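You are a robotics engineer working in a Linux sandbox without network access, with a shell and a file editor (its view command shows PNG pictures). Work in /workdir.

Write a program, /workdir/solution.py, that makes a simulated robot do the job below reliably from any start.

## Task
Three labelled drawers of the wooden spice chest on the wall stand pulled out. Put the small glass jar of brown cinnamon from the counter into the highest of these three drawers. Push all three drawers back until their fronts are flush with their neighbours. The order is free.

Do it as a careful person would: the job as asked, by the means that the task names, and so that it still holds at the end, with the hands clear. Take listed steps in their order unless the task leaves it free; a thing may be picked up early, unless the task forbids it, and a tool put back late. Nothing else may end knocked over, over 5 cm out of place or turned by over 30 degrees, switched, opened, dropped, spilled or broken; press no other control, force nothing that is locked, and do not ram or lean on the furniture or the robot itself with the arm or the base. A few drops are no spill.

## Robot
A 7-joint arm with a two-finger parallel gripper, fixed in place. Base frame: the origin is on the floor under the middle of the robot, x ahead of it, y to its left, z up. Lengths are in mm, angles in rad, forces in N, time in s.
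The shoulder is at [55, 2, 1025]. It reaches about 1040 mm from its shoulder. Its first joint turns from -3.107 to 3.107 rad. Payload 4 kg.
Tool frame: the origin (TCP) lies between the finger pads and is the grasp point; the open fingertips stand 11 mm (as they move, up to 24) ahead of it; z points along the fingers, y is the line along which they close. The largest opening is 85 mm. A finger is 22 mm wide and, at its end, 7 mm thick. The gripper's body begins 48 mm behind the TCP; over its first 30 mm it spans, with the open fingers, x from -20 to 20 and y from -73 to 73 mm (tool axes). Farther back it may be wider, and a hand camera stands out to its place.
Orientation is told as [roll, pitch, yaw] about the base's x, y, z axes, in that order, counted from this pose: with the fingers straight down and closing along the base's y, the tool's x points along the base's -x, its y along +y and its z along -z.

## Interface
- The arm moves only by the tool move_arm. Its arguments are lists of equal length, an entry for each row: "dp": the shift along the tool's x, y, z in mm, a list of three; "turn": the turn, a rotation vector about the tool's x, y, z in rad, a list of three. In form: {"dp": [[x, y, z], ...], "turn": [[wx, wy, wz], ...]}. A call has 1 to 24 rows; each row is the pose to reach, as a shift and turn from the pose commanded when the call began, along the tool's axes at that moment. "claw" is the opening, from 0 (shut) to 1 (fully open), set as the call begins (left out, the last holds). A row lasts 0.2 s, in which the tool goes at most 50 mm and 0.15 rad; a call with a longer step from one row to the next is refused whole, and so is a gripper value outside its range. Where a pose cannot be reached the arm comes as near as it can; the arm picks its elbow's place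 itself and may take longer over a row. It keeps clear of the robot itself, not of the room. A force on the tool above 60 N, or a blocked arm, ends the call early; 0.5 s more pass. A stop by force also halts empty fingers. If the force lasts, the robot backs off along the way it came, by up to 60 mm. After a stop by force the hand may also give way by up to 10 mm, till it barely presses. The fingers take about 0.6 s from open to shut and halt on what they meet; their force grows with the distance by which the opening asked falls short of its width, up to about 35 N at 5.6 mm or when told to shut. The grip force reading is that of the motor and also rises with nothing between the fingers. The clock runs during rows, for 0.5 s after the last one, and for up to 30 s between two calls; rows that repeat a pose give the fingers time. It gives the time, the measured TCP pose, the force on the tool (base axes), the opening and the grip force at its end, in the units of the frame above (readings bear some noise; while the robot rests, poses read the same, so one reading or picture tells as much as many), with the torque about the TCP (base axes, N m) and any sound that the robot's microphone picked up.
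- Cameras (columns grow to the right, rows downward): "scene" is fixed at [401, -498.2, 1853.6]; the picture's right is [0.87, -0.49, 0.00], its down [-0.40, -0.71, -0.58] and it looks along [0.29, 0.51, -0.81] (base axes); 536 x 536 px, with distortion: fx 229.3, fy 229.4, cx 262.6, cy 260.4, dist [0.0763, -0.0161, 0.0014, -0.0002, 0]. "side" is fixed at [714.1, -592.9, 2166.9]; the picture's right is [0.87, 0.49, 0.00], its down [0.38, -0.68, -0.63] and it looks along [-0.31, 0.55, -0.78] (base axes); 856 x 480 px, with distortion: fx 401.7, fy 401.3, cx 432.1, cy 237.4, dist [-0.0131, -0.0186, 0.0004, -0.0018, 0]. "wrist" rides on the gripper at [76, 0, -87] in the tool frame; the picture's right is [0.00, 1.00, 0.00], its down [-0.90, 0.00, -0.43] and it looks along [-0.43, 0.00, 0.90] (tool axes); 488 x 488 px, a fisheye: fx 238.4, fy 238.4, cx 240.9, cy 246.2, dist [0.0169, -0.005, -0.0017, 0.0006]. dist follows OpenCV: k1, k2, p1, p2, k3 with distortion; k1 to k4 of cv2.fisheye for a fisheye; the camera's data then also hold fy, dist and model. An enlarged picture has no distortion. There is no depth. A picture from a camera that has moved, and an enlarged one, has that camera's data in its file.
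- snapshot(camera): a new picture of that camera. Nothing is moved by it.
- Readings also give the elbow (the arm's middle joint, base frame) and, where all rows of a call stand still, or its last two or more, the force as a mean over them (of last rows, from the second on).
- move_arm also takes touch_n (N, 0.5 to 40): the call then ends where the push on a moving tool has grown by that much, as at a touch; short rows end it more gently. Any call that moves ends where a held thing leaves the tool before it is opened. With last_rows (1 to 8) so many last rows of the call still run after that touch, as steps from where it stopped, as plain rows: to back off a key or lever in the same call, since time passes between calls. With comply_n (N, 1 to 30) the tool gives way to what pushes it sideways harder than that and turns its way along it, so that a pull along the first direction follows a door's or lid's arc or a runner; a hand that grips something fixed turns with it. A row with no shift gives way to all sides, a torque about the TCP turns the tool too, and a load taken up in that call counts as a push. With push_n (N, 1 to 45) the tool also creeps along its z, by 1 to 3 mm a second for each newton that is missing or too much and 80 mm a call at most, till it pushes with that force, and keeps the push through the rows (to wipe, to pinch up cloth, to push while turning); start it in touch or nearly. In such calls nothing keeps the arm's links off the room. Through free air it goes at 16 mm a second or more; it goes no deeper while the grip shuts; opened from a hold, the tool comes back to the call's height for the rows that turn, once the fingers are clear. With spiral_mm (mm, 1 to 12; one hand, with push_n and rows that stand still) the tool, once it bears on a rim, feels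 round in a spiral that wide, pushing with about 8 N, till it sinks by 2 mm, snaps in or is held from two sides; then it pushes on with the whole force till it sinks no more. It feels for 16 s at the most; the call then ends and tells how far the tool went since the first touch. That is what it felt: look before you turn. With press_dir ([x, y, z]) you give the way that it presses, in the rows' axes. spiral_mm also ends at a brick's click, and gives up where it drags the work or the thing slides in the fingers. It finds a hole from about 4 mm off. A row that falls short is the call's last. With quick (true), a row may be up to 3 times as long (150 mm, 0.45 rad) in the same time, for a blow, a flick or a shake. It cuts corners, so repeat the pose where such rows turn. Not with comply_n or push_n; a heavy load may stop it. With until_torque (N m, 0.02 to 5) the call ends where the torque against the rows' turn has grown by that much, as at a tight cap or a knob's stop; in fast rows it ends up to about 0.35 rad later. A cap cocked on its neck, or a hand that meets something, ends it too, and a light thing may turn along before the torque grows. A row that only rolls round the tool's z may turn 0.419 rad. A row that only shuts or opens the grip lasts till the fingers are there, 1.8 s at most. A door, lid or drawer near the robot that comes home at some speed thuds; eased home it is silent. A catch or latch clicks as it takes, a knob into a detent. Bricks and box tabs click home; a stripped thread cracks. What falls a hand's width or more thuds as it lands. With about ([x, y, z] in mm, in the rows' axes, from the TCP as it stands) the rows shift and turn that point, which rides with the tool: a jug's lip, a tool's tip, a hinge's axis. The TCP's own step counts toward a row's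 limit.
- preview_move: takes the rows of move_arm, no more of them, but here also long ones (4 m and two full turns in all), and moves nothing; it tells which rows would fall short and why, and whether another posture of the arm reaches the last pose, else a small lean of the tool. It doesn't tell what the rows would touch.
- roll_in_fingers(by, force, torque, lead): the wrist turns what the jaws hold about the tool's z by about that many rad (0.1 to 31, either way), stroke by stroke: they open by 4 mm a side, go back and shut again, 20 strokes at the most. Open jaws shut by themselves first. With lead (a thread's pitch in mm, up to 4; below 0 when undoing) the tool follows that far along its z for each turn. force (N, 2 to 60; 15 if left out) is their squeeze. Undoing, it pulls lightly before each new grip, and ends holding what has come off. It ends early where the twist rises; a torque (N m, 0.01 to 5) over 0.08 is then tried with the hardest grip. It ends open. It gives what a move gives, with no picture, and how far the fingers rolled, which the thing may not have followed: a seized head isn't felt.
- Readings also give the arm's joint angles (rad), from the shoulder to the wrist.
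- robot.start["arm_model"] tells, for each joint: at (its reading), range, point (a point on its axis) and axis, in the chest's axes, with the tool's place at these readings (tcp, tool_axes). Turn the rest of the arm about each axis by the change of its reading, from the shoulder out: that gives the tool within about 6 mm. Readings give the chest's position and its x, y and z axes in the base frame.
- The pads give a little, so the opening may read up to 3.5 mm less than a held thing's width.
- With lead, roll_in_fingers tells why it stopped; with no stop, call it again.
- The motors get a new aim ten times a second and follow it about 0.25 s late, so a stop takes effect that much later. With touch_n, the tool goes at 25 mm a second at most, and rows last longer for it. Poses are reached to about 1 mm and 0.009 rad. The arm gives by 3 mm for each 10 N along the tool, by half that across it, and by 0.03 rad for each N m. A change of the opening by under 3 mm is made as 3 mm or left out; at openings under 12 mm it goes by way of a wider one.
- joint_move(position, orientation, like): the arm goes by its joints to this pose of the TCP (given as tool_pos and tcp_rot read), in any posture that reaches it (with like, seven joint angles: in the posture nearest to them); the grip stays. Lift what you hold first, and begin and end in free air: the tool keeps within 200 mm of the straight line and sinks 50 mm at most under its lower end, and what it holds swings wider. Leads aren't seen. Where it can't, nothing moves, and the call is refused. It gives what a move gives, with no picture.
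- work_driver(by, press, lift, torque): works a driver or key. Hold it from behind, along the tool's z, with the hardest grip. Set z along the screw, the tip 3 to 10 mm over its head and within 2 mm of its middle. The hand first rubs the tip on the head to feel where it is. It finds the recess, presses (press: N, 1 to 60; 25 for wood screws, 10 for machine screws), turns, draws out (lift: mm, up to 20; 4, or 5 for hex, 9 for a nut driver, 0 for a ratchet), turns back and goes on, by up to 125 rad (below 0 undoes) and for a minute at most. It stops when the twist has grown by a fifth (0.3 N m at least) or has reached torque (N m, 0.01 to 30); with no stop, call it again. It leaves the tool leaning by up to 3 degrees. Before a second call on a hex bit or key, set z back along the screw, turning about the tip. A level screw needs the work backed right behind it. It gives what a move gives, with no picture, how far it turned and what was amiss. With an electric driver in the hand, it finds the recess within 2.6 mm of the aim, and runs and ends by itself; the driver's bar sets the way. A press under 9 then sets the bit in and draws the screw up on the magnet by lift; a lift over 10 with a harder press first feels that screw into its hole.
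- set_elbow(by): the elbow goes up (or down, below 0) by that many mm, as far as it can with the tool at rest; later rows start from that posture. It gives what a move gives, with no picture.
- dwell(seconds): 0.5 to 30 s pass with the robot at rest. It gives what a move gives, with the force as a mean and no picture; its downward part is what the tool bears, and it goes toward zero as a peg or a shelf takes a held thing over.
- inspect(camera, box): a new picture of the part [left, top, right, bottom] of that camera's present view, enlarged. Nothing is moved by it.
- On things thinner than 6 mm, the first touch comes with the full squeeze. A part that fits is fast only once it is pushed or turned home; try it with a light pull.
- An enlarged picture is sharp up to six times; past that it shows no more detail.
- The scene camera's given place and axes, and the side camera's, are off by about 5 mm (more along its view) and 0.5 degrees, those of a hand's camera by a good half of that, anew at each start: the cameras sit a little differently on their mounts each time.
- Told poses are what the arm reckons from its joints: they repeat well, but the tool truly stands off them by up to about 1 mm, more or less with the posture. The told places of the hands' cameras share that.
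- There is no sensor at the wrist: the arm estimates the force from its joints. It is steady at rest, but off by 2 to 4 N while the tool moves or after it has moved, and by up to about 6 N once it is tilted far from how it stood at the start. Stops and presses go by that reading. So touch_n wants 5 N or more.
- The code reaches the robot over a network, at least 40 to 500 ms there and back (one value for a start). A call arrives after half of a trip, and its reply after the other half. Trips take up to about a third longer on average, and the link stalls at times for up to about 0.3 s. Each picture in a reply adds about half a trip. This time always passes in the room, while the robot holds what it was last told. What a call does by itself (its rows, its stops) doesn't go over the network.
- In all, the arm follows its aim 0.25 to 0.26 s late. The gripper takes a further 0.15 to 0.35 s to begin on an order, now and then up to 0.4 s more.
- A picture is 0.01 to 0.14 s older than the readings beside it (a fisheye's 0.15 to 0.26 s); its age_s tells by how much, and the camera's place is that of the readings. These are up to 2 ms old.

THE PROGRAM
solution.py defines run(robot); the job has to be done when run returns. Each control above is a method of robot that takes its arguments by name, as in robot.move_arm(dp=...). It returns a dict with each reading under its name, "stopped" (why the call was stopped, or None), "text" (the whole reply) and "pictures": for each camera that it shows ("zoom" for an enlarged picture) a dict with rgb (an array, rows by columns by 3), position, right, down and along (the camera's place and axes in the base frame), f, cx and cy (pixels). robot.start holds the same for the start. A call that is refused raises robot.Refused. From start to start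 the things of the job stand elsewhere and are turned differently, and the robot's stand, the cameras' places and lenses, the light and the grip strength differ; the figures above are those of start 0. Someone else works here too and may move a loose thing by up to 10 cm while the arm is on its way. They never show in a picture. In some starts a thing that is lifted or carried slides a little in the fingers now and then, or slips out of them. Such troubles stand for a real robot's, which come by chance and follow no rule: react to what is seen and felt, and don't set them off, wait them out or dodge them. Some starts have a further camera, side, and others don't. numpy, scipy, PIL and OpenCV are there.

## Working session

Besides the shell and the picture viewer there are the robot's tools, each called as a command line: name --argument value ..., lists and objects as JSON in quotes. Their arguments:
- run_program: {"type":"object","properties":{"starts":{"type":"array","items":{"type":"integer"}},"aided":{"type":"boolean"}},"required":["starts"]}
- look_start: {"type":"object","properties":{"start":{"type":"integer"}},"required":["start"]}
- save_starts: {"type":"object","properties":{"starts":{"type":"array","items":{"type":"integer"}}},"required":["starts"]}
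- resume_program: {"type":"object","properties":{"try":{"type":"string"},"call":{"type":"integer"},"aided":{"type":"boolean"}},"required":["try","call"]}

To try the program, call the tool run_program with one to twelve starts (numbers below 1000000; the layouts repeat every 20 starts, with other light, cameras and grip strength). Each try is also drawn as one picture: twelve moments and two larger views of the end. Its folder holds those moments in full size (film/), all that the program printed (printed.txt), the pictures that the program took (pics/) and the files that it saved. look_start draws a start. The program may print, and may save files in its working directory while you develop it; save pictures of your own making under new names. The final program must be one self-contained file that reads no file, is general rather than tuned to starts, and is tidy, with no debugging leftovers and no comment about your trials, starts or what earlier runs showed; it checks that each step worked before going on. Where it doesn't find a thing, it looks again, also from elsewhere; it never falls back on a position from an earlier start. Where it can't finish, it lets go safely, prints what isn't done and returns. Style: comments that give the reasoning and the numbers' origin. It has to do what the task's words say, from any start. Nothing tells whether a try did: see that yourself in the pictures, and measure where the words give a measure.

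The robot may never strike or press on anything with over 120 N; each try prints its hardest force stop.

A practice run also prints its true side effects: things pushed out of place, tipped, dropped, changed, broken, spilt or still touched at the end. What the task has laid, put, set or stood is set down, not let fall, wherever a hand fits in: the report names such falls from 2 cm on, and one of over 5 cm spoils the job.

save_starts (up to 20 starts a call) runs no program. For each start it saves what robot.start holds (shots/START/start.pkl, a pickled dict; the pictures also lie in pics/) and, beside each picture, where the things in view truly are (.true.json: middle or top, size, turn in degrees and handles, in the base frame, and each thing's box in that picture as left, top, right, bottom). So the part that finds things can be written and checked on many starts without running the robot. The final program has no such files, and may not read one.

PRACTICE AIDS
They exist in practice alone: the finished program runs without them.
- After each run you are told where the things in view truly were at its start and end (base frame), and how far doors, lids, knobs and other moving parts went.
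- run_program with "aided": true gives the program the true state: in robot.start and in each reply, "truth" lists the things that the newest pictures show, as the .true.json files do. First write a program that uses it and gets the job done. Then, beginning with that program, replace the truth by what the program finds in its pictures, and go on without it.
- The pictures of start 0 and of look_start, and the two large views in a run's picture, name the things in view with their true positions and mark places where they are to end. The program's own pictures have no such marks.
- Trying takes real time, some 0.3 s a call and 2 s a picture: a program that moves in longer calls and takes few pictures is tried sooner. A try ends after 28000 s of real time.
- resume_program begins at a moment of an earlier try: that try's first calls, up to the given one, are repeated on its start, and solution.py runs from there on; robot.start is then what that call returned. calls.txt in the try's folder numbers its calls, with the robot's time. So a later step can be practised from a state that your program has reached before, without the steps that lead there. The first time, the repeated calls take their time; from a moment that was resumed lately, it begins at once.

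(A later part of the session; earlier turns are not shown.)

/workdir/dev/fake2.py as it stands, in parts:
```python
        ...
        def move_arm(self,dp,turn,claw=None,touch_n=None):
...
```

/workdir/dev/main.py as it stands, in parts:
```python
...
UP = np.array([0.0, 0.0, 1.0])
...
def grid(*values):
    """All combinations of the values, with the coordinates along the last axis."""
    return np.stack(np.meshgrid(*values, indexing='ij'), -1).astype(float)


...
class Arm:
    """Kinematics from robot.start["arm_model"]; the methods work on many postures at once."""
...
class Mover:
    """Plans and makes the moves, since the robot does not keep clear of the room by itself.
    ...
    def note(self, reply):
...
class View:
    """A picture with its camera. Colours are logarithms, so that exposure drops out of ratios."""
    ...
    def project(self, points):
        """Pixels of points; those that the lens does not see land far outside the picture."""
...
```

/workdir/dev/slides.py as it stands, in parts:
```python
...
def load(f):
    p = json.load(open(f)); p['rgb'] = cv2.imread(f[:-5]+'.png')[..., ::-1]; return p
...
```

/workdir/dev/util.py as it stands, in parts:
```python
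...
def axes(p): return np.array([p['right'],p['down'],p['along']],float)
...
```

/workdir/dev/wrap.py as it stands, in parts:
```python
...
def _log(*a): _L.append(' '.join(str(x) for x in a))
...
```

```bash
cd /workdir && for d in runs/011_start4 runs/012_start12; do echo == $d; f=$(find $d -name log.txt); grep -n -A26 "^come_down True" $f | head -40 | cut -c1-150; done
```

```text
== runs/011_start4
94:come_down True [0.3]
95-   move_arm 87.8 [  30.8 -711.3  933.4] F [ 0.8 -0.1  2.2] w 47.3   q [-1.61, 0.65, 0.0, 1.64, -0.01, 0.07, 0.01] 
96-  snap 14 ([32.0, -710.0, 909.0], 0) 120.0
97-lid_in_hand 19.84815149606062 [0.0]
98-   move_arm 89.0 [  31.  -711.6  944.7] F [-0.5  0.  -0.6] w 47.3   q [-1.61, 0.64, 0.01, 1.62, -0.01, 0.1, 0.01] 
99-  snap 15 ([32.0, -710.0, 920.0], 0) 120.0
100-lid_in_hand 19.772664743165684 [0.0]
101-   move_arm 91.2 [  31.1 -711.3  975.6] F [-0.1 -0.6 -0.4] w 41.5   q [-1.61, 0.59, 0.0, 1.58, -0.02, 0.18, 0.02] 
102-  snap 16 ([32.0, -719.0, 913.0], 1) 120.0
103-lid_in_hand -19.297907813768308 [0.0]
104-  snap 17 ([32.0, -719.0, 913.0], 1) 120.0
105-lid_in_hand -20.064906534066818 [0.0]
106-   move_arm 93.4 [  31.5 -711.7  971.8] F [ 0.1 -0.7  2.1] w 41.5 stopped in row 6: the force on the tool changed by as much as was asked; the com
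107-  snap 18 ([33.0, -719.0, 909.0], 1) 120.0
108-lid_in_hand -19.70687037596834 [0.0]
109-lower_onto True [0.1]
110-   move_arm 94.9 [  31.5 -711.7  971.8] F [ 0.2 -0.5  1.7] w 76.0   q [-1.61, 0.6, 0.01, 1.59, -0.02, 0.17, 0.02] 
111-   move_arm 97.2 [  30.4 -711.1 1133.7] F [-0.1 -0.6  1.2] w 76.0   q [-1.6, 0.45, 0.03, 1.29, -0.02, 0.62, 0.02] 
112-pick_up False [1.2]
113-   move_arm 98.0 [  30.5 -711.3 1132.7] F [-0.4 -0.4  1.2] w 76.0   q [-1.6, 0.45, 0.03, 1.29, -0.02, 0.62, 0.02] 
114-route (1, 0.0) [0.0]
115-   joint_move 98.9 [  31.7 -710.7 1132.7] F [-0.8 -0.6  1.1] w 76.0   q [-1.59, 0.45, 0.03, 1.29, -0.02, 0.62, 0.02] 
116-travel True [0.0]
117-go_to_best (array([-0. , -0.7, -0.7]), 80) [0.1]
118-  snap 19 ([33.0, -719.0, 909.0], 0) 120.0
119-see_jar [  32.1 -721.4  951. ] [0.0]
120-   move_arm 99.8 [  31.7 -721.6 1132.2] F [0.5 0.5 1.9] w 76.0   q [-1.59, 0.48, 0.03, 1.25, -0.02, 0.64, 0.02] 
--
137:come_down True [0.3]
138-   move_arm 110.9 [  32.3 -720.5  932.9] F [ 0.9 -0.4  2.5] w 47.3   q [-1.6, 0.67, 0.02, 1.6, -0.04, 0.09, 0.04] 
139-  snap 25 ([33.0, -719.0, 909.0], 0) 120.0
140-lid_in_hand 20.543146884496004 [0.0]
141-   move_arm 112.0 [  32.3 -719.9  944.3] F [-0.4 -0.3 -1.5] w 47.3   q [-1.6, 0.65, 0.02, 1.59, -0.04, 0.12, 0.04] 
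142-  snap 26 ([33.0, -719.0, 918.0], 3) 120.0
143-lid_in_hand 17.60751967980385 [0.0]
144-   move_arm 113.5 [  32.  -720.5  975.3] F [ 0.5 -1.1 -0.3] w 47.3   q [-1.59, 0.61, 0.02, 1.55, -0.05, 0.19, 0.04] 
145-  snap 27 ([33.0, -719.0, 949.0], 3) 120.0
146-lid_in_hand 17.174129746510783 [0.0]
147-   move_arm 115.2 [  31.8 -719.9 1034.7] F [ 0.  -0.5 -1.1] w 47.3   q [-1.59, 0.54, 0.04, 1.46, -0.05, 0.36, 0.04] 
148-  snap 28 ([33.0, -719.0, 1009.0], 3) 120.0
== runs/012_start12
84:come_down True [0.2]
85-   move_arm 82.1 [ 544.4 -396.7  933. ] F [-2.2 -0.2  1.4] w 47.5   q [-1.47, 1.14, -1.51, 1.91, -1.19, -1.08, 1.81] 
86-  snap 13 ([544.0, -396.0, 909.0], 0) 120.0
87-lid_in_hand 17.16174890224154 [0.0]
88-   move_arm 84.6 [ 544.6 -396.2  999.7] F [-2.2 -1.  -1.4] w 41.5   q [-1.49, 1.04, -1.61, 1.82, -1.37, -1.1, 1.94] 
89-  snap 14 ([548.0, -400.0, 937.0], 2) 120.0
90-lid_in_hand -24.068385120743475 [0.0]
91-  snap 15 ([548.0, -400.0, 937.0], 2) 120.0
92-lid_in_hand -23.529947301660275 [0.0]
93-   move_arm 86.4 [ 544.9 -395.9  984. ] F [-2.4 -0.8 -1.2] w 41.5   q [-1.49, 1.06, -1.58, 1.84, -1.33, -1.09, 1.91] 
94-   move_arm 89.0 [ 544.2 -396.   972.7] F [-1.5  0.1  1.6] w 41.5 stopped in row 10: the force on the tool changed by as much as was asked; the com
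95-  snap 16 ([548.0, -400.0, 910.0], 2) 120.0
96-lid_in_hand -23.706394169235278 [0.0]
97-lower_onto True [0.1]
98-   move_arm 90.4 [ 544.2 -396.   972.7] F [-1.4  0.3  1.4] w 76.1   q [-1.48, 1.08, -1.57, 1.86, -1.3, -1.09, 1.88] 
99-   move_arm 92.8 [ 544.4 -395.9 1133.3] F [-3.   0.8 -0.2] w 76.1   q [-1.5, 0.88, -1.77, 1.56, -1.67, -1.22, 2.22] 
100-pick_up False [0.6]
101-   move_arm 93.6 [ 544.4 -396.  1133.1] F [-3.2  1.  -0.3] w 76.1   q [-1.5, 0.88, -1.77, 1.56, -1.66, -1.22, 2.22] 
102-route (1, 0.1) [0.0]
103-   joint_move 94.5 [ 544.4 -396.  1133.1] F [-3.1  0.8 -0.2] w 76.1   q [-1.49, 0.89, -1.77, 1.56, -1.65, -1.23, 2.21] ('like', [-1.48, 0.92, -1.8
104-travel True [0.0]
105-go_to_best (array([ 0.5, -0.4, -0.7]), 42) [0.1]
106-  snap 17 ([547.0, -401.0, 909.0], 0) 120.0
107-see_jar [ 547.1 -402.3  951. ] [0.0]
108-   move_arm 95.5 [ 547.  -401.8 1132.9] F [-2.2  1.5  0.5] w 76.1   q [-1.49, 0.89, -1.77, 1.54, -1.65, -1.23, 2.22] 
109-   move_arm 97.0 [ 547.2 -402.7 1052.3] F [-1.2 -1.5  0.1] w 76.1   q [-1.5, 0.98, -1.67, 1.71, -1.5, -1.14, 2.06] 
110-  snap 18 ([547.0, -401.0, 909.0], 0) 120.0
--
125:come_down True [0.2]
126-   move_arm 106.7 [ 547.3 -402.5  933.6] F [-1.9  0.   0.7] w 47.3   q [-1.46, 1.14, -1.5, 1.88, -1.2, -1.07, 1.81] 
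127-  snap 23 ([547.0, -402.0, 909.0], 0) 120.0
128-lid_in_hand 17.327058213615246 [0.0]
129-   move_arm 108.7 [ 546.8 -402.5 1000.7] F [-0.9 -0.5 -1. ] w 47.3   q [-1.49, 1.04, -1.6, 1.8, -1.38, -1.09, 1.95] 
130-  snap 24 ([547.0, -402.0, 976.0], 0) 120.0
131-lid_in_hand 16.32014632099918 [0.0]
132-   move_arm 110.6 [ 547.  -402.3 1067.7] F [-0.7  0.4 -1.5] w 47.3   q [-1.5, 0.95, -1.68, 1.68, -1.54, -1.14, 2.09] 
133-  snap 25 ([547.0, -402.0, 1043.0], 0) 120.0
134-lid_in_hand 16.3981266522372 [0.0]
135-   move_arm 112.7 [ 547.7 -401.8 1134.3] F [-2.4  1.9 -1.7] w 47.3   q [-1.49, 0.88, -1.76, 1.53, -1.66, -1.23, 2.23] 
136-  snap 26 ([547.0, -401.0, 1110.0], 0) 120.0
```

```bash
cd /workdir && for d in runs/018_* runs/019_*; do echo -n "$(basename $d):$(ls $d/pics | grep -c side.png) "; done; echo; ls shots | wc -l; ls shots/*/pics | grep -c side.png
cat > dev/fault.py <<'EOF'


# ======== development: let the jar go once, to exercise the recovery
_run2 = run
def run(robot):
    x = robot.start['tool_pos']; seed = int(abs(robot.start['pictures']['scene']['position'][0]) * 10) % 4
    height = (25, 50, 100, 180)[seed]
    state = {'done': False}
    real_shift = Mover.shift
    def shift(self, by, step=20, **how):
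        if self.holding and not state['done'] and by[2] > 60 and self.pos[2] + by[2] - 933 >= height:
            state['done'] = True
            real_shift(self, UP * (933 + height - self.pos[2]), step)
            _log('FAULT at', height); print('fault at', height)
            self.robot.move_arm(dp=[[0, 0, 0]], turn=[[0, 0, 0]], claw=0.7)
            self.note(self.robot.move_arm(dp=[[0, 0, 0]], turn=[[0, 0, 0]], claw=0) if height > 45 else
                      self.robot.move_arm(dp=[(self.axes.T @ UP * 30).tolist()], turn=[[0, 0, 0]]) and self.robot.move_arm(dp=[[0, 0, 0]], turn=[[0, 0, 0]], claw=0))
            return False
        return real_shift(self, by, step, **how)
    Mover.shift = shift
    robot.start['pictures'].pop('side', None)
    _run2(robot)
EOF
cat dev/main.py dev/wrap.py dev/fault.py > solution.py
python - <<'EOF'
import pickle
for s in range(40,60):
    st = pickle.load(open(f'shots/{s}/start.pkl','rb'))
    print(s, (25,50,100,180)[int(abs(st['pictures']['scene']['position'][0])*10)%4], end='; ')
EOF
```

```text
018_start200:1 018_start201:1 018_start202:1 018_start203:1 018_start204:1 018_start205:1 018_start206:1 018_start207:1 018_start208:1 018_start209:1 019_start210:1 019_start211:1 019_start212:1 019_start213:1 019_start214:1 019_start215:1 019_start216:1 019_start217:1 019_start218:1 019_start219:1 019_start324:1 019_start332:1 
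120
120
40 25; 41 180; 42 100; 43 180; 44 100; 45 100; 46 180; 47 50; 48 100; 49 100; 50 50; 51 100; 52 100; 53 50; 54 25; 55 50; 56 50; 57 180; 58 180; 59 100; 
```

run_program --starts '[40,47,42,41,54,53]' --aided true

```text
start 40: the program ran to its end; ended at 214 s after 138 calls; force stops 0; side effects: none; picture: runs/020_start40/film.png
truly, at the start (base frame, mm): cinnamon jar middle [449.0, -414.0, 909.0], turned 128.0 degrees; cinnamon drawer middle [450.0, 485.0, 1290.0], slid to 120.0 (shut 0.0, open 125.0); sugar drawer middle [690.0, 301.0, 1182.0], slid to 80.0 (shut 0.0, open 125.0); walnut drawer middle [570.0, 393.0, 1074.0], slid to 100.0 (shut 0.0, open 125.0); walnut middle [584.0, 386.0, 1062.0], turned -43.0 degrees
truly, at the end (base frame, mm): cinnamon jar middle [548.0, 585.0, 1305.0], turned -142.0 degrees; cinnamon drawer middle [534.0, 570.0, 1290.0], slid to -0.0 (shut 0.0, open 125.0); sugar drawer middle [747.0, 358.0, 1182.0], slid to -0.0 (shut 0.0, open 125.0); walnut drawer middle [641.0, 464.0, 1074.0], slid to -0.0 (shut 0.0, open 125.0); aniseed drawer middle [641.0, 464.0, 1290.0], slid to 0.0 (shut 0.0, open 125.0); mahlab drawer middle [747.0, 358.0, 1290.0], slid to 0.0 (shut 0.0, open 125.0); sage drawer middle [641.0, 464.0, 1182.0], slid to 0.0 (shut 0.0, open 125.0); soap drawer middle [853.0, 252.0, 1290.0], slid to 0.0 (shut 0.0, open 125.0)
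truly, parts that move: cinnamon drawer slides from 0 (shut) to 125 (open) mm: 120 at the start, -0 to 120 on the way, -0 at the end; sugar drawer slides from 0 (shut) to 125 (open) mm: 80 at the start, -0 to 80 on the way, -0 at the end; walnut drawer slides from 0 (shut) to 125 (open) mm: 100 at the start, -0 to 100 on the way, -0 at the end; aniseed drawer slides from 0 (shut) to 125 (open) mm: 0 at the start, 0 to 0 on the way, 0 at the end; sage drawer slides from 0 (shut) to 125 (open) mm: 0 at the start, 0 to 0 on the way, 0 at the end; mahlab drawer slides from 0 (shut) to 125 (open) mm: 0 at the start, 0 to 0 on the way, 0 at the end; linden drawer slides from 0 (shut) to 125 (open) mm: 0 at the start, 0 to 0 on the way, 0 at the end; garlic drawer slides from 0 (shut) to 125 (open) mm: 0 at the start, 0 to 0 on the way, 0 at the end
fault at 25
The jar stands in the highest drawer, and the three drawers are flush.

start 47: the program ran to its end; ended at 176 s after 110 calls; force stops 0; side effects: spice was dropped, not set down; cinnamon jar was let fall 6 cm into its place; picture: runs/020_start47/film.png
truly, at the start (base frame, mm): cinnamon jar middle [704.0, -104.0, 909.0], turned 139.0 degrees; cinnamon drawer middle [450.0, 556.0, 1290.0], slid to 120.0 (shut 0.0, open 125.0); sugar drawer middle [690.0, 372.0, 1182.0], slid to 80.0 (shut 0.0, open 125.0); walnut drawer middle [570.0, 464.0, 1074.0], slid to 100.0 (shut 0.0, open 125.0)
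truly, at the end (base frame, mm): cinnamon jar middle [646.0, -221.0, 891.0], turned 153.0 degrees; cinnamon drawer middle [450.0, 556.0, 1290.0], slid to 120.0 (shut 0.0, open 125.0); sugar drawer middle [747.0, 428.0, 1182.0], slid to -0.0 (shut 0.0, open 125.0); walnut drawer middle [641.0, 534.0, 1074.0], slid to -0.0 (shut 0.0, open 125.0); chestnut middle [537.0, -410.0, 877.0], turned 135.0 degrees; flour bowl middle [812.0, -246.0, 894.0], turned 135.0 degrees; chilled noodle dough middle [806.0, -537.0, 893.0], turned 135.0 degrees; cake plate middle [806.0, -537.0, 877.0], turned 135.0 degrees; water glass middle [962.0, -382.0, 919.0], turned 135.0 degrees
truly, parts that move: cinnamon drawer slides from 0 (shut) to 125 (open) mm: 120 at the start, 120 to 120 on the way, 120 at the end; sugar drawer slides from 0 (shut) to 125 (open) mm: 80 at the start, -0 to 80 on the way, -0 at the end; walnut drawer slides from 0 (shut) to 125 (open) mm: 100 at the start, -0 to 100 on the way, -0 at the end; sage drawer slides from 0 (shut) to 125 (open) mm: 0 at the start, 0 to 0 on the way, 0 at the end; mahlab drawer slides from 0 (shut) to 125 (open) mm: 0 at the start, 0 to 0 on the way, 0 at the end; aniseed drawer slides from 0 (shut) to 125 (open) mm: 0 at the start, 0 to 0 on the way, 0 at the end; linden drawer slides from 0 (shut) to 125 (open) mm: 0 at the start, 0 to 0 on the way, 0 at the end; soap drawer slides from 0 (shut) to 125 (open) mm: 0 at the start, 0 to 0 on the way, 0 at the end
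fault at 50
Stopped: did not find the jar standing on the counter. Not done: put the jar into the highest drawer; shut that drawer.

start 42: the program ran to its end; ended at 170 s after 92 calls; force stops 0; side effects: spice was dropped, not set down; cinnamon jar was let fall 6 cm into its place; picture: runs/020_start42/film.png
truly, at the start (base frame, mm): cinnamon jar middle [483.0, -357.0, 909.0], turned 166.0 degrees; cinnamon drawer middle [308.0, 626.0, 1290.0], slid to 120.0 (shut 0.0, open 125.0); sugar drawer middle [549.0, 443.0, 1182.0], slid to 80.0 (shut 0.0, open 125.0); walnut drawer middle [428.0, 534.0, 1074.0], slid to 100.0 (shut 0.0, open 125.0); flour bowl middle [670.0, -175.0, 894.0], turned 135.0 degrees; chestnut middle [396.0, -339.0, 877.0], turned 135.0 degrees; dough mixer hook middle [870.0, 35.0, 970.0], turned to 0.0 degrees (shut 0.0, open 360.0); dough mixer head middle [923.0, -18.0, 1101.0], turned to -0.0 degrees (shut 0.0, open 55.0); mixer bowl middle [873.0, 32.0, 936.0], turned 135.0 degrees
truly, at the end (base frame, mm): cinnamon jar middle [458.0, -422.0, 891.0], turned 156.0 degrees; cinnamon drawer middle [308.0, 626.0, 1290.0], slid to 120.0 (shut 0.0, open 125.0); sugar drawer middle [605.0, 499.0, 1182.0], slid to -0.0 (shut 0.0, open 125.0); walnut drawer middle [499.0, 605.0, 1074.0], slid to -0.0 (shut 0.0, open 125.0); chestnut middle [396.0, -339.0, 877.0], turned 135.0 degrees; white dough cloth middle [53.0, -651.0, 868.0], its own corners [[197.0, -644.0, 868.0], [52.0, -510.0, 868.0], [-83.0, -656.0, 868.0], [62.0, -789.0, 868.0]], 100% lying open
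truly, parts that move: cinnamon drawer slides from 0 (shut) to 125 (open) mm: 120 at the start, 120 to 120 on the way, 120 at the end; sugar drawer slides from 0 (shut) to 125 (open) mm: 80 at the start, -0 to 80 on the way, -0 at the end; walnut drawer slides from 0 (shut) to 125 (open) mm: 100 at the start, -0 to 100 on the way, -0 at the end; dough mixer hook turns from 0 (shut) to 360 (open) degrees: 0 at the start, 0 to 0 on the way, 0 at the end; dough mixer head turns from 0 (shut) to 55 (open) degrees: -0 at the start, -0 to -0 on the way, -0 at the end; soap drawer slides from 0 (shut) to 125 (open) mm: 0 at the start, 0 to 0 on the way, 0 at the end; linden drawer slides from 0 (shut) to 125 (open) mm: 0 at the start, 0 to 0 on the way, 0 at the end; aniseed drawer slides from 0 (shut) to 125 (open) mm: 0 at the start, 0 to 0 on the way, 0 at the end
Stopped: did not find the jar standing on the counter. Not done: put the jar into the highest drawer; shut that drawer.

start 41: the program ran to its end; ended at 175 s after 107 calls; force stops 0; side effects: spice was dropped, not set down; cinnamon jar was let fall 18 cm into its place; picture: runs/020_start41/film.png
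truly, at the start (base frame, mm): cinnamon jar middle [-14.0, -518.0, 909.0], turned -110.0 degrees; cinnamon drawer middle [411.0, 175.0, 1290.0], slid to 120.0 (shut 0.0, open 125.0); sugar drawer middle [451.0, -125.0, 1182.0], slid to 80.0 (shut 0.0, open 125.0); walnut drawer middle [431.0, 25.0, 1074.0], slid to 100.0 (shut 0.0, open 125.0); sugar cube middle [454.0, -103.0, 1161.0], turned -84.0 degrees; sugar cube middle [456.0, -72.0, 1161.0], turned -102.0 degrees; sugar cube middle [483.0, -102.0, 1161.0], turned -70.0 degrees; sugar cube middle [486.0, -74.0, 1161.0], turned -73.0 degrees; bay leaf drawer middle [531.0, -125.0, 1074.0], slid to 0.0 (shut 0.0, open 125.0); walnut middle [436.0, 10.0, 1062.0], turned -88.0 degrees; tea drawer middle [531.0, -275.0, 1182.0], slid to -0.0 (shut 0.0, open 125.0); clove drawer middle [531.0, -275.0, 1074.0], slid to 0.0 (shut 0.0, open 125.0); walnut middle [488.0, 11.0, 1062.0], turned -107.0 degrees; mahlab drawer middle [531.0, -125.0, 1290.0], slid to 0.0 (shut 0.0, open 125.0); walnut middle [437.0, 66.0, 1062.0], turned -103.0 degrees; soap drawer middle [531.0, -275.0, 1290.0], slid to 0.0 (shut 0.0, open 125.0)
truly, at the end (base frame, mm): cinnamon jar middle [-3.0, -504.0, 891.0], turned -84.0 degrees; cinnamon drawer middle [411.0, 175.0, 1290.0], slid to 120.0 (shut 0.0, open 125.0); sugar drawer middle [531.0, -125.0, 1182.0], slid to -0.0 (shut 0.0, open 125.0); walnut drawer middle [531.0, 25.0, 1074.0], slid to -0.0 (shut 0.0, open 125.0); chestnut middle [-210.0, -570.0, 877.0], turned 90.0 degrees
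truly, parts that move: cinnamon drawer slides from 0 (shut) to 125 (open) mm: 120 at the start, 120 to 120 on the way, 120 at the end; sugar drawer slides from 0 (shut) to 125 (open) mm: 80 at the start, -0 to 80 on the way, -0 at the end; walnut drawer slides from 0 (shut) to 125 (open) mm: 100 at the start, -0 to 100 on the way, -0 at the end; bay leaf drawer slides from 0 (shut) to 125 (open) mm: 0 at the start, 0 to 0 on the way, 0 at the end; tea drawer slides from 0 (shut) to 125 (open) mm: -0 at the start, -0 to -0 on the way, -0 at the end; clove drawer slides from 0 (shut) to 125 (open) mm: 0 at the start, 0 to 0 on the way, 0 at the end; mahlab drawer slides from 0 (shut) to 125 (open) mm: 0 at the start, 0 to 0 on the way, 0 at the end; soap drawer slides from 0 (shut) to 125 (open) mm: 0 at the start, 0 to 0 on the way, 0 at the end
fault at 180
Stopped: did not find the jar standing on the counter. Not done: put the jar into the highest drawer; shut that drawer.

start 54: the program ran to its end; ended at 237 s after 126 calls; force stops 0; side effects: none; picture: runs/020_start54/film.png
truly, at the start (base frame, mm): cinnamon jar middle [57.0, -612.0, 909.0], turned -43.0 degrees; cinnamon drawer middle [661.0, 225.0, 1290.0], slid to 120.0 (shut 0.0, open 125.0); sugar drawer middle [701.0, -75.0, 1182.0], slid to 80.0 (shut 0.0, open 125.0); walnut drawer middle [681.0, 75.0, 1074.0], slid to 100.0 (shut 0.0, open 125.0); walnut middle [686.0, 60.0, 1062.0], turned -88.0 degrees; sugar cube middle [704.0, -53.0, 1161.0], turned -84.0 degrees; walnut middle [687.0, 116.0, 1062.0], turned -103.0 degrees; walnut middle [738.0, 61.0, 1062.0], turned -107.0 degrees; walnut middle [737.0, 112.0, 1062.0], turned -99.0 degrees; bay leaf drawer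 middle [781.0, -75.0, 1074.0], slid to 0.0 (shut 0.0, open 125.0); sage drawer middle [781.0, 75.0, 1182.0], slid to 0.0 (shut 0.0, open 125.0); mahlab drawer middle [781.0, -75.0, 1290.0], slid to 0.0 (shut 0.0, open 125.0); aniseed drawer middle [781.0, 75.0, 1290.0], slid to 0.0 (shut 0.0, open 125.0)
truly, at the end (base frame, mm): cinnamon jar middle [801.0, 225.0, 1305.0], turned 45.0 degrees; cinnamon drawer middle [781.0, 225.0, 1290.0], slid to -0.0 (shut 0.0, open 125.0); sugar drawer middle [781.0, -75.0, 1182.0], slid to -0.0 (shut 0.0, open 125.0); walnut drawer middle [781.0, 75.0, 1074.0], slid to -0.0 (shut 0.0, open 125.0); mahlab drawer middle [781.0, -75.0, 1290.0], slid to 0.0 (shut 0.0, open 125.0); aniseed drawer middle [781.0, 75.0, 1290.0], slid to 0.0 (shut 0.0, open 125.0); sage drawer middle [781.0, 75.0, 1182.0], slid to 0.0 (shut 0.0, open 125.0); sugar cube middle [784.0, -53.0, 1161.0], turned -84.0 degrees; bay leaf drawer middle [781.0, -75.0, 1074.0], slid to 0.0 (shut 0.0, open 125.0); soap drawer middle [781.0, -225.0, 1290.0], slid to 0.0 (shut 0.0, open 125.0); walnut middle [786.0, 60.0, 1062.0], turned -88.0 degrees; tea drawer middle [781.0, -225.0, 1182.0], slid to -0.0 (shut 0.0, open 125.0); linden drawer middle [781.0, 225.0, 1182.0], slid to 0.0 (shut 0.0, open 125.0)
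truly, parts that move: cinnamon drawer slides from 0 (shut) to 125 (open) mm: 120 at the start, -0 to 120 on the way, -0 at the end; sugar drawer slides from 0 (shut) to 125 (open) mm: 80 at the start, -0 to 80 on the way, -0 at the end; walnut drawer slides from 0 (shut) to 125 (open) mm: 100 at the start, -0 to 100 on the way, -0 at the end; bay leaf drawer slides from 0 (shut) to 125 (open) mm: 0 at the start, 0 to 0 on the way, 0 at the end; sage drawer slides from 0 (shut) to 125 (open) mm: 0 at the start, 0 to 0 on the way, 0 at the end; mahlab drawer slides from 0 (shut) to 125 (open) mm: 0 at the start, 0 to 0 on the way, 0 at the end; aniseed drawer slides from 0 (shut) to 125 (open) mm: 0 at the start, 0 to 0 on the way, 0 at the end; linden drawer slides from 0 (shut) to 125 (open) mm: 0 at the start, 0 to 0 on the way, 0 at the end
fault at 25
The jar stands in the highest drawer, and the three drawers are flush.

start 53: the program ran to its end; ended at 144 s after 78 calls; force stops 0; side effects: spice was dropped, not set down; cinnamon jar was let fall 5 cm into its place; picture: runs/020_start53/film.png
truly, at the start (base frame, mm): cinnamon jar middle [462.0, -565.0, 909.0], turned 78.0 degrees; cinnamon drawer middle [711.0, 75.0, 1290.0], slid to 120.0 (shut 0.0, open 125.0); sugar drawer middle [751.0, -225.0, 1182.0], slid to 80.0 (shut 0.0, open 125.0); walnut drawer middle [731.0, -75.0, 1074.0], slid to 100.0 (shut 0.0, open 125.0); walnut middle [736.0, -90.0, 1062.0], turned -88.0 degrees; walnut middle [737.0, -34.0, 1062.0], turned -103.0 degrees; sugar cube middle [756.0, -172.0, 1161.0], turned -102.0 degrees; sugar cube middle [754.0, -203.0, 1161.0], turned -84.0 degrees; walnut middle [788.0, -89.0, 1062.0], turned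 -107.0 degrees; walnut middle [787.0, -38.0, 1062.0], turned -99.0 degrees; sugar cube middle [786.0, -174.0, 1161.0], turned -73.0 degrees; sugar cube middle [783.0, -202.0, 1161.0], turned -70.0 degrees; sage drawer middle [831.0, -75.0, 1182.0], slid to 0.0 (shut 0.0, open 125.0); bay leaf drawer middle [831.0, -225.0, 1074.0], slid to 0.0 (shut 0.0, open 125.0); aniseed drawer middle [831.0, -75.0, 1290.0], slid to 0.0 (shut 0.0, open 125.0); linden drawer middle [831.0, 75.0, 1182.0], slid to 0.0 (shut 0.0, open 125.0)
truly, at the end (base frame, mm): cinnamon jar middle [527.0, -546.0, 891.0], turned 100.0 degrees; cinnamon drawer middle [711.0, 75.0, 1290.0], slid to 120.0 (shut 0.0, open 125.0); sugar drawer middle [831.0, -225.0, 1182.0], slid to -0.0 (shut 0.0, open 125.0); walnut drawer middle [831.0, -75.0, 1074.0], slid to -0.0 (shut 0.0, open 125.0); chestnut middle [90.0, -670.0, 877.0], turned 90.0 degrees; white dough cloth middle [-373.0, -648.0, 868.0], its own corners [[-266.0, -745.0, 868.0], [-274.0, -547.0, 868.0], [-473.0, -555.0, 868.0], [-465.0, -752.0, 868.0]], 100% lying open; noodle roller crank middle [-221.0, -890.0, 923.0], turned to -0.0 degrees (shut 0.0, open 360.0)
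truly, parts that move: cinnamon drawer slides from 0 (shut) to 125 (open) mm: 120 at the start, 120 to 120 on the way, 120 at the end; sugar drawer slides from 0 (shut) to 125 (open) mm: 80 at the start, -0 to 80 on the way, -0 at the end; walnut drawer slides from 0 (shut) to 125 (open) mm: 100 at the start, -0 to 100 on the way, -0 at the end; sage drawer slides from 0 (shut) to 125 (open) mm: 0 at the start, 0 to 0 on the way, 0 at the end; bay leaf drawer slides from 0 (shut) to 125 (open) mm: 0 at the start, 0 to 0 on the way, 0 at the end; aniseed drawer slides from 0 (shut) to 125 (open) mm: 0 at the start, 0 to 0 on the way, 0 at the end; linden drawer slides from 0 (shut) to 125 (open) mm: 0 at the start, 0 to 0 on the way, 0 at the end; garlic drawer slides from 0 (shut) to 125 (open) mm: 0 at the start, 0 to 0 on the way, 0 at the end
fault at 50
Stopped: did not find the jar standing on the counter. Not done: put the jar into the highest drawer; shut that drawer.
```

```bash
cd /workdir && cp dev/main.py solution.py && cmp solution.py runs/019_start210/solution.py && echo same-as-tested; for s in 47 42 53 41; do echo == $s; f=$(find runs/020_start$s -name log.txt); grep -n -A14 "^FAULT" $f | cut -c1-130; done
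```

```text
same-as-tested
== 47
123:FAULT at 50
124-   move_arm 121.4 [ 684.2 -163.4  982.8] F [ 2.3 -1.4  0.2] w 59.9   q [-0.72, 0.56, -0.68, 1.79, 1.38, 0.33, -1.21] 
125-   move_arm 123.1 [ 684.2 -163.4  982.5] F [ 2.2 -1.4  0.3] w 0.0   q [-0.72, 0.56, -0.68, 1.79, 1.38, 0.33, -1.21] 
126-   move_arm 124.2 [ 683.7 -162.6 1012.8] F [ 2.1 -0.7  0.1] w 0.0   q [-0.79, 0.54, -0.78, 1.75, 1.21, 0.4, -1.02] 
127-   move_arm 125.9 [ 683.8 -162.7 1012.7] F [ 2.2 -0.5  0. ] w 75.9   q [-0.79, 0.54, -0.78, 1.75, 1.21, 0.4, -1.02] 
128-route (3, 0.7) [0.3]
129-   joint_move 128.1 [ 706.9 -166.1 1276.1] F [ 3.  -0.4 -0.5] w 75.9   q [-0.85, 0.29, -0.89, 1.46, 0.96, 0.52, -0.81] ('like'
130-   joint_move 129.4 [ 695.8 -184.6 1248.5] F [ 2.6 -0.1  0.3] w 75.9   q [-0.96, 0.35, -1.04, 1.47, 1.01, 0.61, -0.83] ('like'
131-   joint_move 130.8 [ 684.4 -162.1 1132.5] F [ 2.3 -0.5  0.4] w 75.9   q [-0.93, 0.48, -1.05, 1.5, 0.85, 0.7, -0.62] ('like', 
132-travel True [0.0]
133-go_to_best (array([ 0.7, -0.2, -0.7]), 80) [0.4]
134-  snap 19 ([646.0, -221.0, 891.0], 90) 120.0
135-see_jar None [0.1]
136-route (1, 1.0) [0.0]
137-   joint_move 133.4 [ 604.7 -222.7 1158.9] F [ 2.  -0.1  0.1] w 75.9   q [-1.03, 0.42, -1.05, 1.34, 0.62, 1.06, -0.45] ('like'
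== 42
== 53
88:FAULT at 50
89-   move_arm 100.8 [ 462.1 -564.   983. ] F [ 1.3 -0.7  1.7] w 60.1   q [1.56, -0.74, 2.15, 1.67, 1.5, 0.56, -1.16] 
90-   move_arm 102.3 [ 462.1 -564.   982.8] F [ 1.4 -0.7  1.9] w 0.0   q [1.56, -0.74, 2.15, 1.67, 1.5, 0.56, -1.16] 
91-   move_arm 103.6 [ 462.5 -564.3 1013.4] F [ 1.5 -0.2  2.7] w 0.0   q [1.53, -0.72, 2.08, 1.63, 1.39, 0.62, -1.03] 
92-   move_arm 105.3 [ 462.7 -564.4 1013.3] F [ 1.6 -0.1  2.6] w 76.6   q [1.53, -0.72, 2.08, 1.63, 1.39, 0.62, -1.04] 
93-route (3, 0.6) [0.3]
94-   joint_move 107.7 [ 373.6 -674.8 1257.3] F [ 3.4 -0.3  5. ] w 76.6   q [1.33, -0.59, 1.92, 1.28, 1.25, 0.71, -0.87] ('like', 
95-   joint_move 109.5 [ 427.  -600.2 1135.7] F [ 0.7 -2.   3.3] w 76.6   q [1.4, -0.67, 1.89, 1.4, 1.14, 0.81, -0.72] ('like', [1
96-   joint_move 110.7 [ 462.1 -563.8 1132.6] F [ 0.3 -1.1  2.7] w 76.6   q [1.48, -0.67, 1.87, 1.39, 1.1, 0.87, -0.7] ('like', [1
97-travel True [0.0]
98-go_to_best (array([ 0.4, -0.6, -0.7]), 41) [0.5]
99-  snap 14 ([527.0, -546.0, 891.0], 90) 120.0
100-see_jar None [0.1]
101-route (1, 1.0) [0.0]
102-   joint_move 114.7 [ 206.3 -522.3 1191.4] F [ 1.9 -1.9  0.5] w 76.6   q [1.12, -0.55, 1.76, 1.11, 0.71, 1.55, -0.42] ('like',
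== 41
124:FAULT at 180
125-   move_arm 120.4 [ -77.4 -506.8 1113.3] F [3.1 0.4 2.9] w 60.0  thud q [0.01, -0.48, 1.87, 1.67, -0.22, 0.83, 1.07] 
126-   move_arm 122.6 [ -77.3 -506.8 1113.2] F [3.1 0.5 3. ] w 0.0   q [0.01, -0.48, 1.87, 1.67, -0.22, 0.83, 1.07] 
127-   move_arm 123.7 [ -77.3 -506.2 1143.1] F [2.7 0.4 2. ] w 0.0   q [0.0, -0.44, 1.86, 1.6, -0.24, 0.92, 1.05] 
128-   move_arm 125.3 [ -77.5 -506.3 1143. ] F [2.8 0.3 1.9] w 76.0   q [0.0, -0.44, 1.86, 1.6, -0.24, 0.92, 1.05] 
129-route (1, 0.1) [0.0]
130-   joint_move 126.4 [ -76.2 -507.  1132.9] F [2.9 0.4 2.3] w 76.0   q [0.01, -0.46, 1.87, 1.62, -0.23, 0.89, 1.06] ('like', [0
131-travel True [0.0]
132-go_to_best (array([ 0.4, -0.6, -0.7]), 60) [0.1]
133-  snap 21 ([-3.0, -504.0, 891.0], 90) 120.0
134-see_jar None [0.1]
135-route (1, 1.2) [0.0]
136-   joint_move 129.1 [ -60.7 -453.4 1182.7] F [ 2.6 -0.5  1.6] w 76.0   q [-0.21, -0.1, 1.81, 1.55, -0.3, 1.15, 0.72] ('like', 
137-   joint_move 131.0 [ -17.9 -417.7 1191. ] F [1.6 0.  1.7] w 76.0   q [-0.3, 0.24, 1.85, 1.47, -0.36, 1.4, 0.36] ('like', [-0.
138-travel True [0.0]
```

View /workdir/runs/020_start53/film.png

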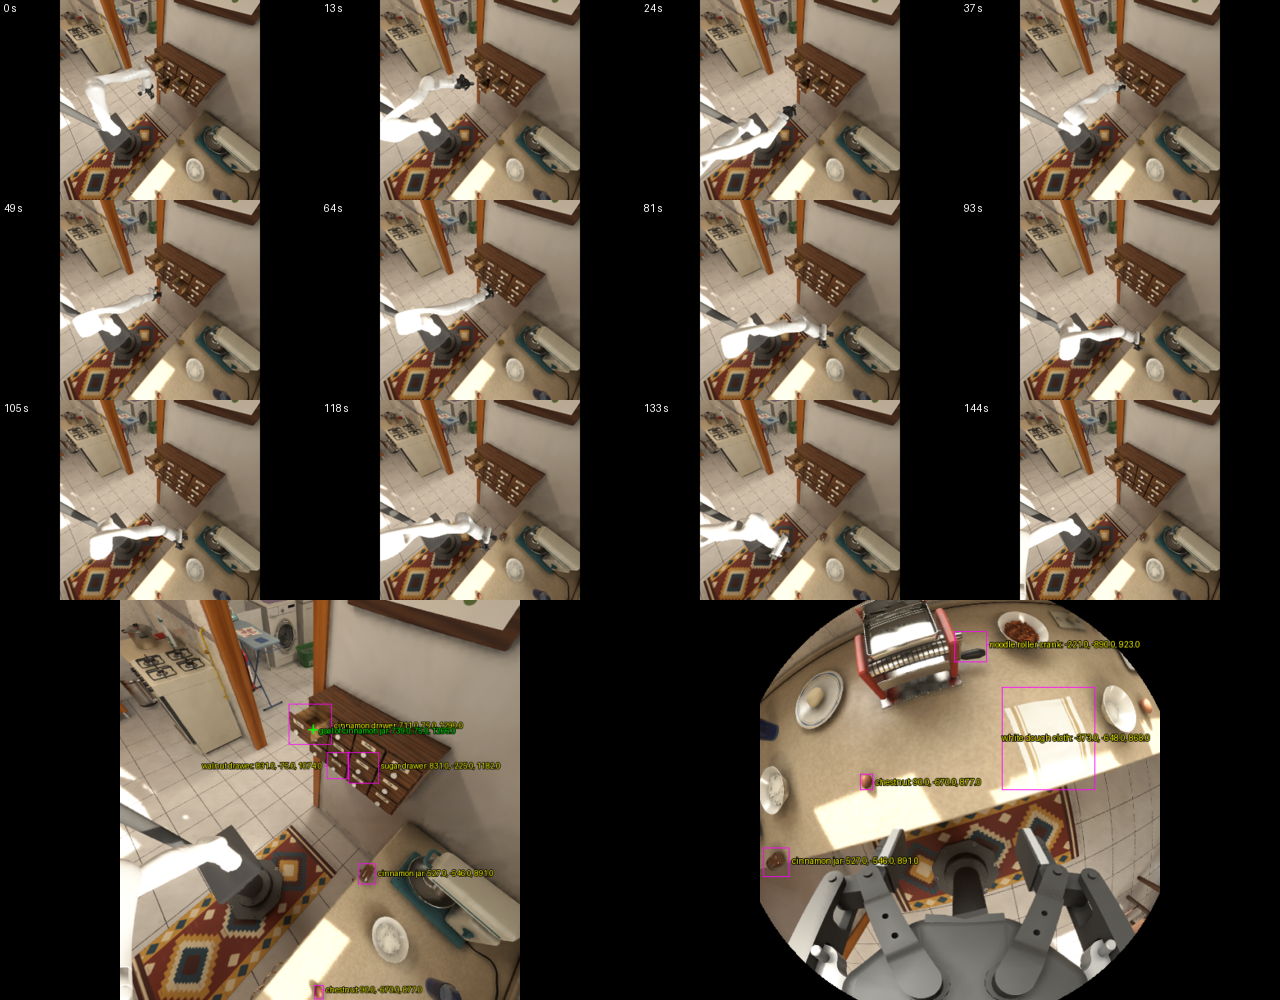

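```bash
cd /workdir && f=$(find runs/020_start42 -name log.txt); grep -n "" $f | sed -n '/^[0-9]*:see_jar/,$p' | cut -c1-215 | head -75
```

```text
78:see_jar [ 482.1 -358.2  951. ] [0.1]
79:   move_arm 104.1 [ 482.8 -357.5 1132.8] F [-2.  -3.4  1. ] w 76.8   q [-1.73, 0.71, -1.8, 1.76, -1.82, -1.08, 2.15] 
80:   move_arm 105.8 [ 481.9 -358.1 1053.2] F [-0.5 -1.3  0. ] w 76.8   q [-1.69, 0.77, -1.66, 1.94, -1.62, -0.96, 1.94] 
81:  snap 8 ([483.0, -357.0, 909.0], 0) 120.0
82:see_jar [ 481.6 -358.5  951. ] [0.1]
83:   move_arm 107.7 [ 482.1 -358.7 1017.9] F [-1.1 -2.   0.1] w 76.8   q [-1.66, 0.79, -1.58, 2.01, -1.51, -0.91, 1.83] 
84:  snap 9 ([483.0, -357.0, 909.0], 0) 120.0
85:see_jar [ 481.8 -358.3  951. ] [0.1]
86:   move_arm 110.2 [ 481.3 -358.8  991.3] F [-2.6 -0.3  1.7] w 76.8   q [-1.63, 0.83, -1.52, 2.05, -1.41, -0.91, 1.74] 
87:  snap 10 ([483.0, -357.0, 909.0], 0) 120.0
88:see_jar [ 481.8 -358.3  951. ] [0.1]
89:   move_arm 112.7 [ 482.4 -357.8  962.6] F [-1.4 -1.9  1.4] w 76.8   q [-1.6, 0.87, -1.47, 2.1, -1.3, -0.92, 1.65] 
90:  snap 11 ([483.0, -357.0, 909.0], 0) 120.0
91:see_jar [ 481.6 -358.4  951. ] [0.1]
92:   move_arm 115.2 [ 481.9 -359.   933.1] F [-2.6 -1.2  0.1] w 76.8   q [-1.57, 0.93, -1.41, 2.13, -1.18, -0.94, 1.57] 
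93:  snap 12 ([483.0, -357.0, 909.0], 0) 120.0
94:see_jar [ 481.9 -358.4  951. ] [0.1]
95:   move_arm 116.7 [ 481.2 -358.6  933.7] F [-2.4 -1.2  0.9] w 76.8   q [-1.57, 0.93, -1.42, 2.14, -1.18, -0.94, 1.56] 
96:come_down True [0.4]
97:   move_arm 118.8 [ 481.4 -358.4  934.2] F [-1.6 -1.4  3.2] w 49.0   q [-1.56, 0.93, -1.41, 2.14, -1.18, -0.94, 1.55] 
98:  snap 13 ([482.0, -359.0, 909.0], 0) 120.0
99:lid_in_hand 17.327460105555947 [0.0]
100:   move_arm 121.3 [ 481.6 -357.6 1000.5] F [-0.4 -3.2 -0.7] w 35.0 stopped in row 6: the held thing left the tool; the commanded pose is now the measured one  q [-1.64, 0.81, -1.54, 2.04, -1.44, -0.9, 1.76] 
101:  snap 14 ([458.0, -423.0, 891.0], 90) 120.0
102:lid_in_hand None [0.0]
103:   dwell 123.1 [ 481.5 -357.7 1000.4] F [-0.2 -3.2 -0.7] w 0.0   q [-1.64, 0.81, -1.54, 2.04, -1.44, -0.9, 1.76] 
104:   move_arm 124.5 [ 481.5 -357.8 1031. ] F [ 0.2 -1.4 -0.3] w 0.0   q [-1.68, 0.76, -1.59, 1.99, -1.55, -0.9, 1.86] 
105:   move_arm 126.1 [ 481.5 -357.6 1030.6] F [ 0.2 -1.3 -0.3] w 76.4   q [-1.68, 0.76, -1.59, 1.99, -1.55, -0.9, 1.86] 
106:route (3, 0.5) [0.3]
107:   joint_move 128.3 [ 507.9 -404.8 1193. ] F [-0.1 -2.4  0. ] w 76.4   q [-1.72, 0.66, -1.73, 1.7, -1.66, -0.98, 2.01] ('like', [-1.71, 0.69, -1.76, 1.7, -1.63, -1.01, 2.0])
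108:   joint_move 129.7 [ 481.3 -393.1 1132.5] F [ 0.4 -2.6  2. ] w 76.4   q [-1.75, 0.75, -1.77, 1.75, -1.74, -1.03, 2.08] ('like', [-1.74, 0.78, -1.79, 1.75, -1.72, -1.07, 2.07])
109:   joint_move 131.0 [ 481.5 -357.5 1133.4] F [-0.1 -0.7  0.4] w 76.4   q [-1.73, 0.71, -1.8, 1.76, -1.81, -1.08, 2.13] ('like', [-1.72, 0.72, -1.81, 1.76, -1.8, -1.09, 2.13])
110:travel True [0.0]
111:go_to_best (array([ 0.5, -0.5, -0.7]), 60) [0.4]
112:  snap 15 ([458.0, -422.0, 891.0], 90) 120.0
113:see_jar None [0.1]
114:route (1, 1.1) [0.0]
115:   joint_move 133.8 [ 420.9 -281.2 1166.4] F [-0.3 -0.6  1.4] w 76.4   q [-1.84, 0.6, -1.99, 1.67, -2.17, -1.32, 2.33] ('like', [-1.87, 0.57, -1.97, 1.67, -2.2, -1.29, 2.35])
116:   joint_move 135.7 [ 372.  -160.8 1191.5] F [-0.4 -0.5  0.4] w 76.4   q [-1.91, 0.49, -2.15, 1.57, -2.51, -1.56, 2.5] ('like', [-2.0, 0.43, -2.15, 1.57, -2.58, -1.5, 2.58])
117:travel True [0.0]
118:go_to_best (array([ 0.3, -0.2, -0.9]), 78) [0.2]
119:  snap 16 ([458.0, -422.0, 891.0], 90) 120.0
120:route (1, 1.0) [0.0]
121:   joint_move 138.4 [ 409.2 -306.4 1165.3] F [-1.4 -1.7 -0.4] w 76.4   q [-1.86, 0.63, -1.98, 1.65, -2.14, -1.35, 2.31] ('like', [-1.87, 0.61, -1.97, 1.66, -2.16, -1.32, 2.32])
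122:   joint_move 140.4 [ 432.5 -420.7 1132.8] F [-0.2 -1.8  0.3] w 76.4   q [-1.85, 0.7, -1.76, 1.74, -1.82, -1.06, 2.15] ('like', [-1.84, 0.73, -1.79, 1.74, -1.8, -1.09, 2.14])
123:travel True [0.0]
124:go_to_best (array([ 0.5, -0.5, -0.7]), 61) [0.1]
125:  snap 17 ([458.0, -422.0, 891.0], 90) 120.0
126:see_jar None [0.1]
127:route (1, 0.7) [0.0]
128:   joint_move 143.3 [ 454.5  -51.7 1138.9] F [-0.2 -0.5  0.7] w 76.4   q [-1.5, 0.66, -2.22, 1.91, -2.13, -1.3, 2.17] ('like', [-1.53, 0.64, -2.22, 1.9, -2.16, -1.27, 2.2])
129:travel True [0.0]
130:go_to_best (array([ 0.6, -0.1, -0.8]), 65) [0.3]
131:  snap 18 ([458.0, -422.0, 891.0], 90) 120.0
132:route (1, 1.3) [0.0]
133:   joint_move 146.3 [ 368.7 -191.4 1162.2] F [-1.4 -1.   1.6] w 76.4   q [-1.96, 0.59, -2.25, 1.76, -2.32, -1.46, 2.32] ('like', [-2.02, 0.55, -2.24, 1.76, -2.37, -1.41, 2.37])
134:   joint_move 148.5 [ 262.3 -260.5 1191.2] F [ 0.8 -2.7  0.8] w 76.4   q [-2.42, 0.5, -2.26, 1.61, -2.52, -1.57, 2.48] ('like', [-2.54, 0.44, -2.25, 1.61, -2.6, -1.51, 2.57])
135:travel True [0.0]
136:go_to_best (array([ 0.2, -0.3, -0.9]), 78) [0.3]
137:  snap 19 ([458.0, -422.0, 891.0], 90) 120.0
138:route (1, 0.8) [0.0]
139:   joint_move 151.6 [ 443.3 -233.3 1139.3] F [-1.7 -1.6  0.1] w 76.4   q [-1.88, 0.53, -1.98, 1.8, -2.23, -1.12, 2.34] ('like', [-1.92, 0.5, -1.96, 1.8, -2.28, -1.07, 2.39])
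140:travel True [0.0]
141:go_to_best (array([ 0.5, -0.3, -0.8]), 75) [0.2]
142:  snap 20 ([458.0, -422.0, 891.0], 90) 120.0
143:route (1, 0.5) [0.0]
144:   joint_move 154.2 [ 437.8 -426.1 1132.7] F [-2.2 -2.1  0.6] w 76.4   q [-1.87, 0.58, -1.61, 1.72, -1.97, -0.89, 2.24] ('like', [-1.86, 0.57, -1.6, 1.72, -1.98, -0.88, 2.24])
145:travel True [0.0]
146:go_to_best (array([ 0.5, -0.5, -0.7]), 72) [0.1]
147:  snap 21 ([458.0, -422.0, 891.0], 90) 120.0
148:see_jar None [0.0]
149:route (1, 1.3) [0.0]
150:   joint_move 157.1 [ 408.4 -242.3 1133.1] F [-1.4 -1.1 -0.2] w 76.4   q [-1.92, 0.64, -2.08, 1.82, -2.2, -1.24, 2.22] ('like', [-1.95, 0.61, -2.06, 1.81, -2.24, -1.21, 2.25])
151:   joint_move 159.2 [ 299.5  -97.5 1134.8] F [-0.4 -0.6  0.1] w 76.4   q [-1.99, 0.65, -2.52, 1.91, -2.49, -1.55, 2.23] ('like', [-2.03, 0.64, -2.51, 1.91, -2.51, -1.53, 2.26])
152:travel True [0.0]
```

```bash
cd /workdir && cat > dev/show_lying.py <<'EOF'
import sys, pickle, glob
sys.path.insert(0, 'dev')
import numpy as np, cv2
from main import *
rows = []
for s in (42, 47, 53, 41):
    rec = pickle.load(open(glob.glob(f'runs/020_start{s}/**/pics.pkl', recursive=True)[0], 'rb'))
    tiles = []
    for r in rec:
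        j = [o for o in r['truth'] if o['name'] == 'cinnamon jar']
        if not j or j[0]['tilt'] < 45: continue
        if not tiles: print(j[0])
        v = View(r['pic']); c = np.array(j[0]['centre'])
        st = np.arange(-125, 125, 1.0)
        pts = c + np.dstack([grid(st, st), np.zeros((250, 250))])
        px = v.project(pts).astype(np.float32)
        tiles.append(cv2.remap(r['pic']['rgb'], px, None, cv2.INTER_LINEAR))
    tiles = (tiles + [np.zeros((250, 250, 3), np.uint8)] * 6)[:6]
    rows.append(np.hstack(tiles))
cv2.imwrite('dev/lying1.png', np.vstack(rows)[..., ::-1])
EOF
python dev/show_lying.py; python - <<'EOF'
import sys, pickle
sys.path.insert(0,'dev')
from main import *
a = Arm(pickle.load(open('shots/0/start.pkl','rb')))
print(a.upper, a.fore, a.hand, a.range)
EOF
```

```text
{'name': 'cinnamon jar', 'centre': [458.0, -423.0, 891.0], 'size': [50.0, 48.0, 84.0], 'yaw': 156.0, 'tilt': 90, 'foot_top_z': [867.0, 915.0]}
{'name': 'cinnamon jar', 'centre': [646.0, -221.0, 891.0], 'size': [50.0, 48.0, 84.0], 'yaw': 153.0, 'tilt': 90, 'foot_top_z': [867.0, 915.0]}
{'name': 'cinnamon jar', 'centre': [527.0, -546.0, 891.0], 'size': [50.0, 48.0, 84.0], 'yaw': 100.0, 'tilt': 90, 'foot_top_z': [857.0, 925.0]}
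{'name': 'cinnamon jar', 'centre': [-3.0, -504.0, 891.0], 'size': [50.0, 48.0, 84.0], 'yaw': -84.0, 'tilt': 90, 'foot_top_z': [867.0, 915.0]}
420.83844881379355 314.49384731660496 309.50027463638867 [[-3.05433  3.05433]
 [-2.19911  2.19911]
 [-3.05433  3.05433]
 [ 0.03491  2.53073]
 [-3.05433  3.05433]
 [-2.04204  2.04204]
 [-3.05433  3.05433]]
```

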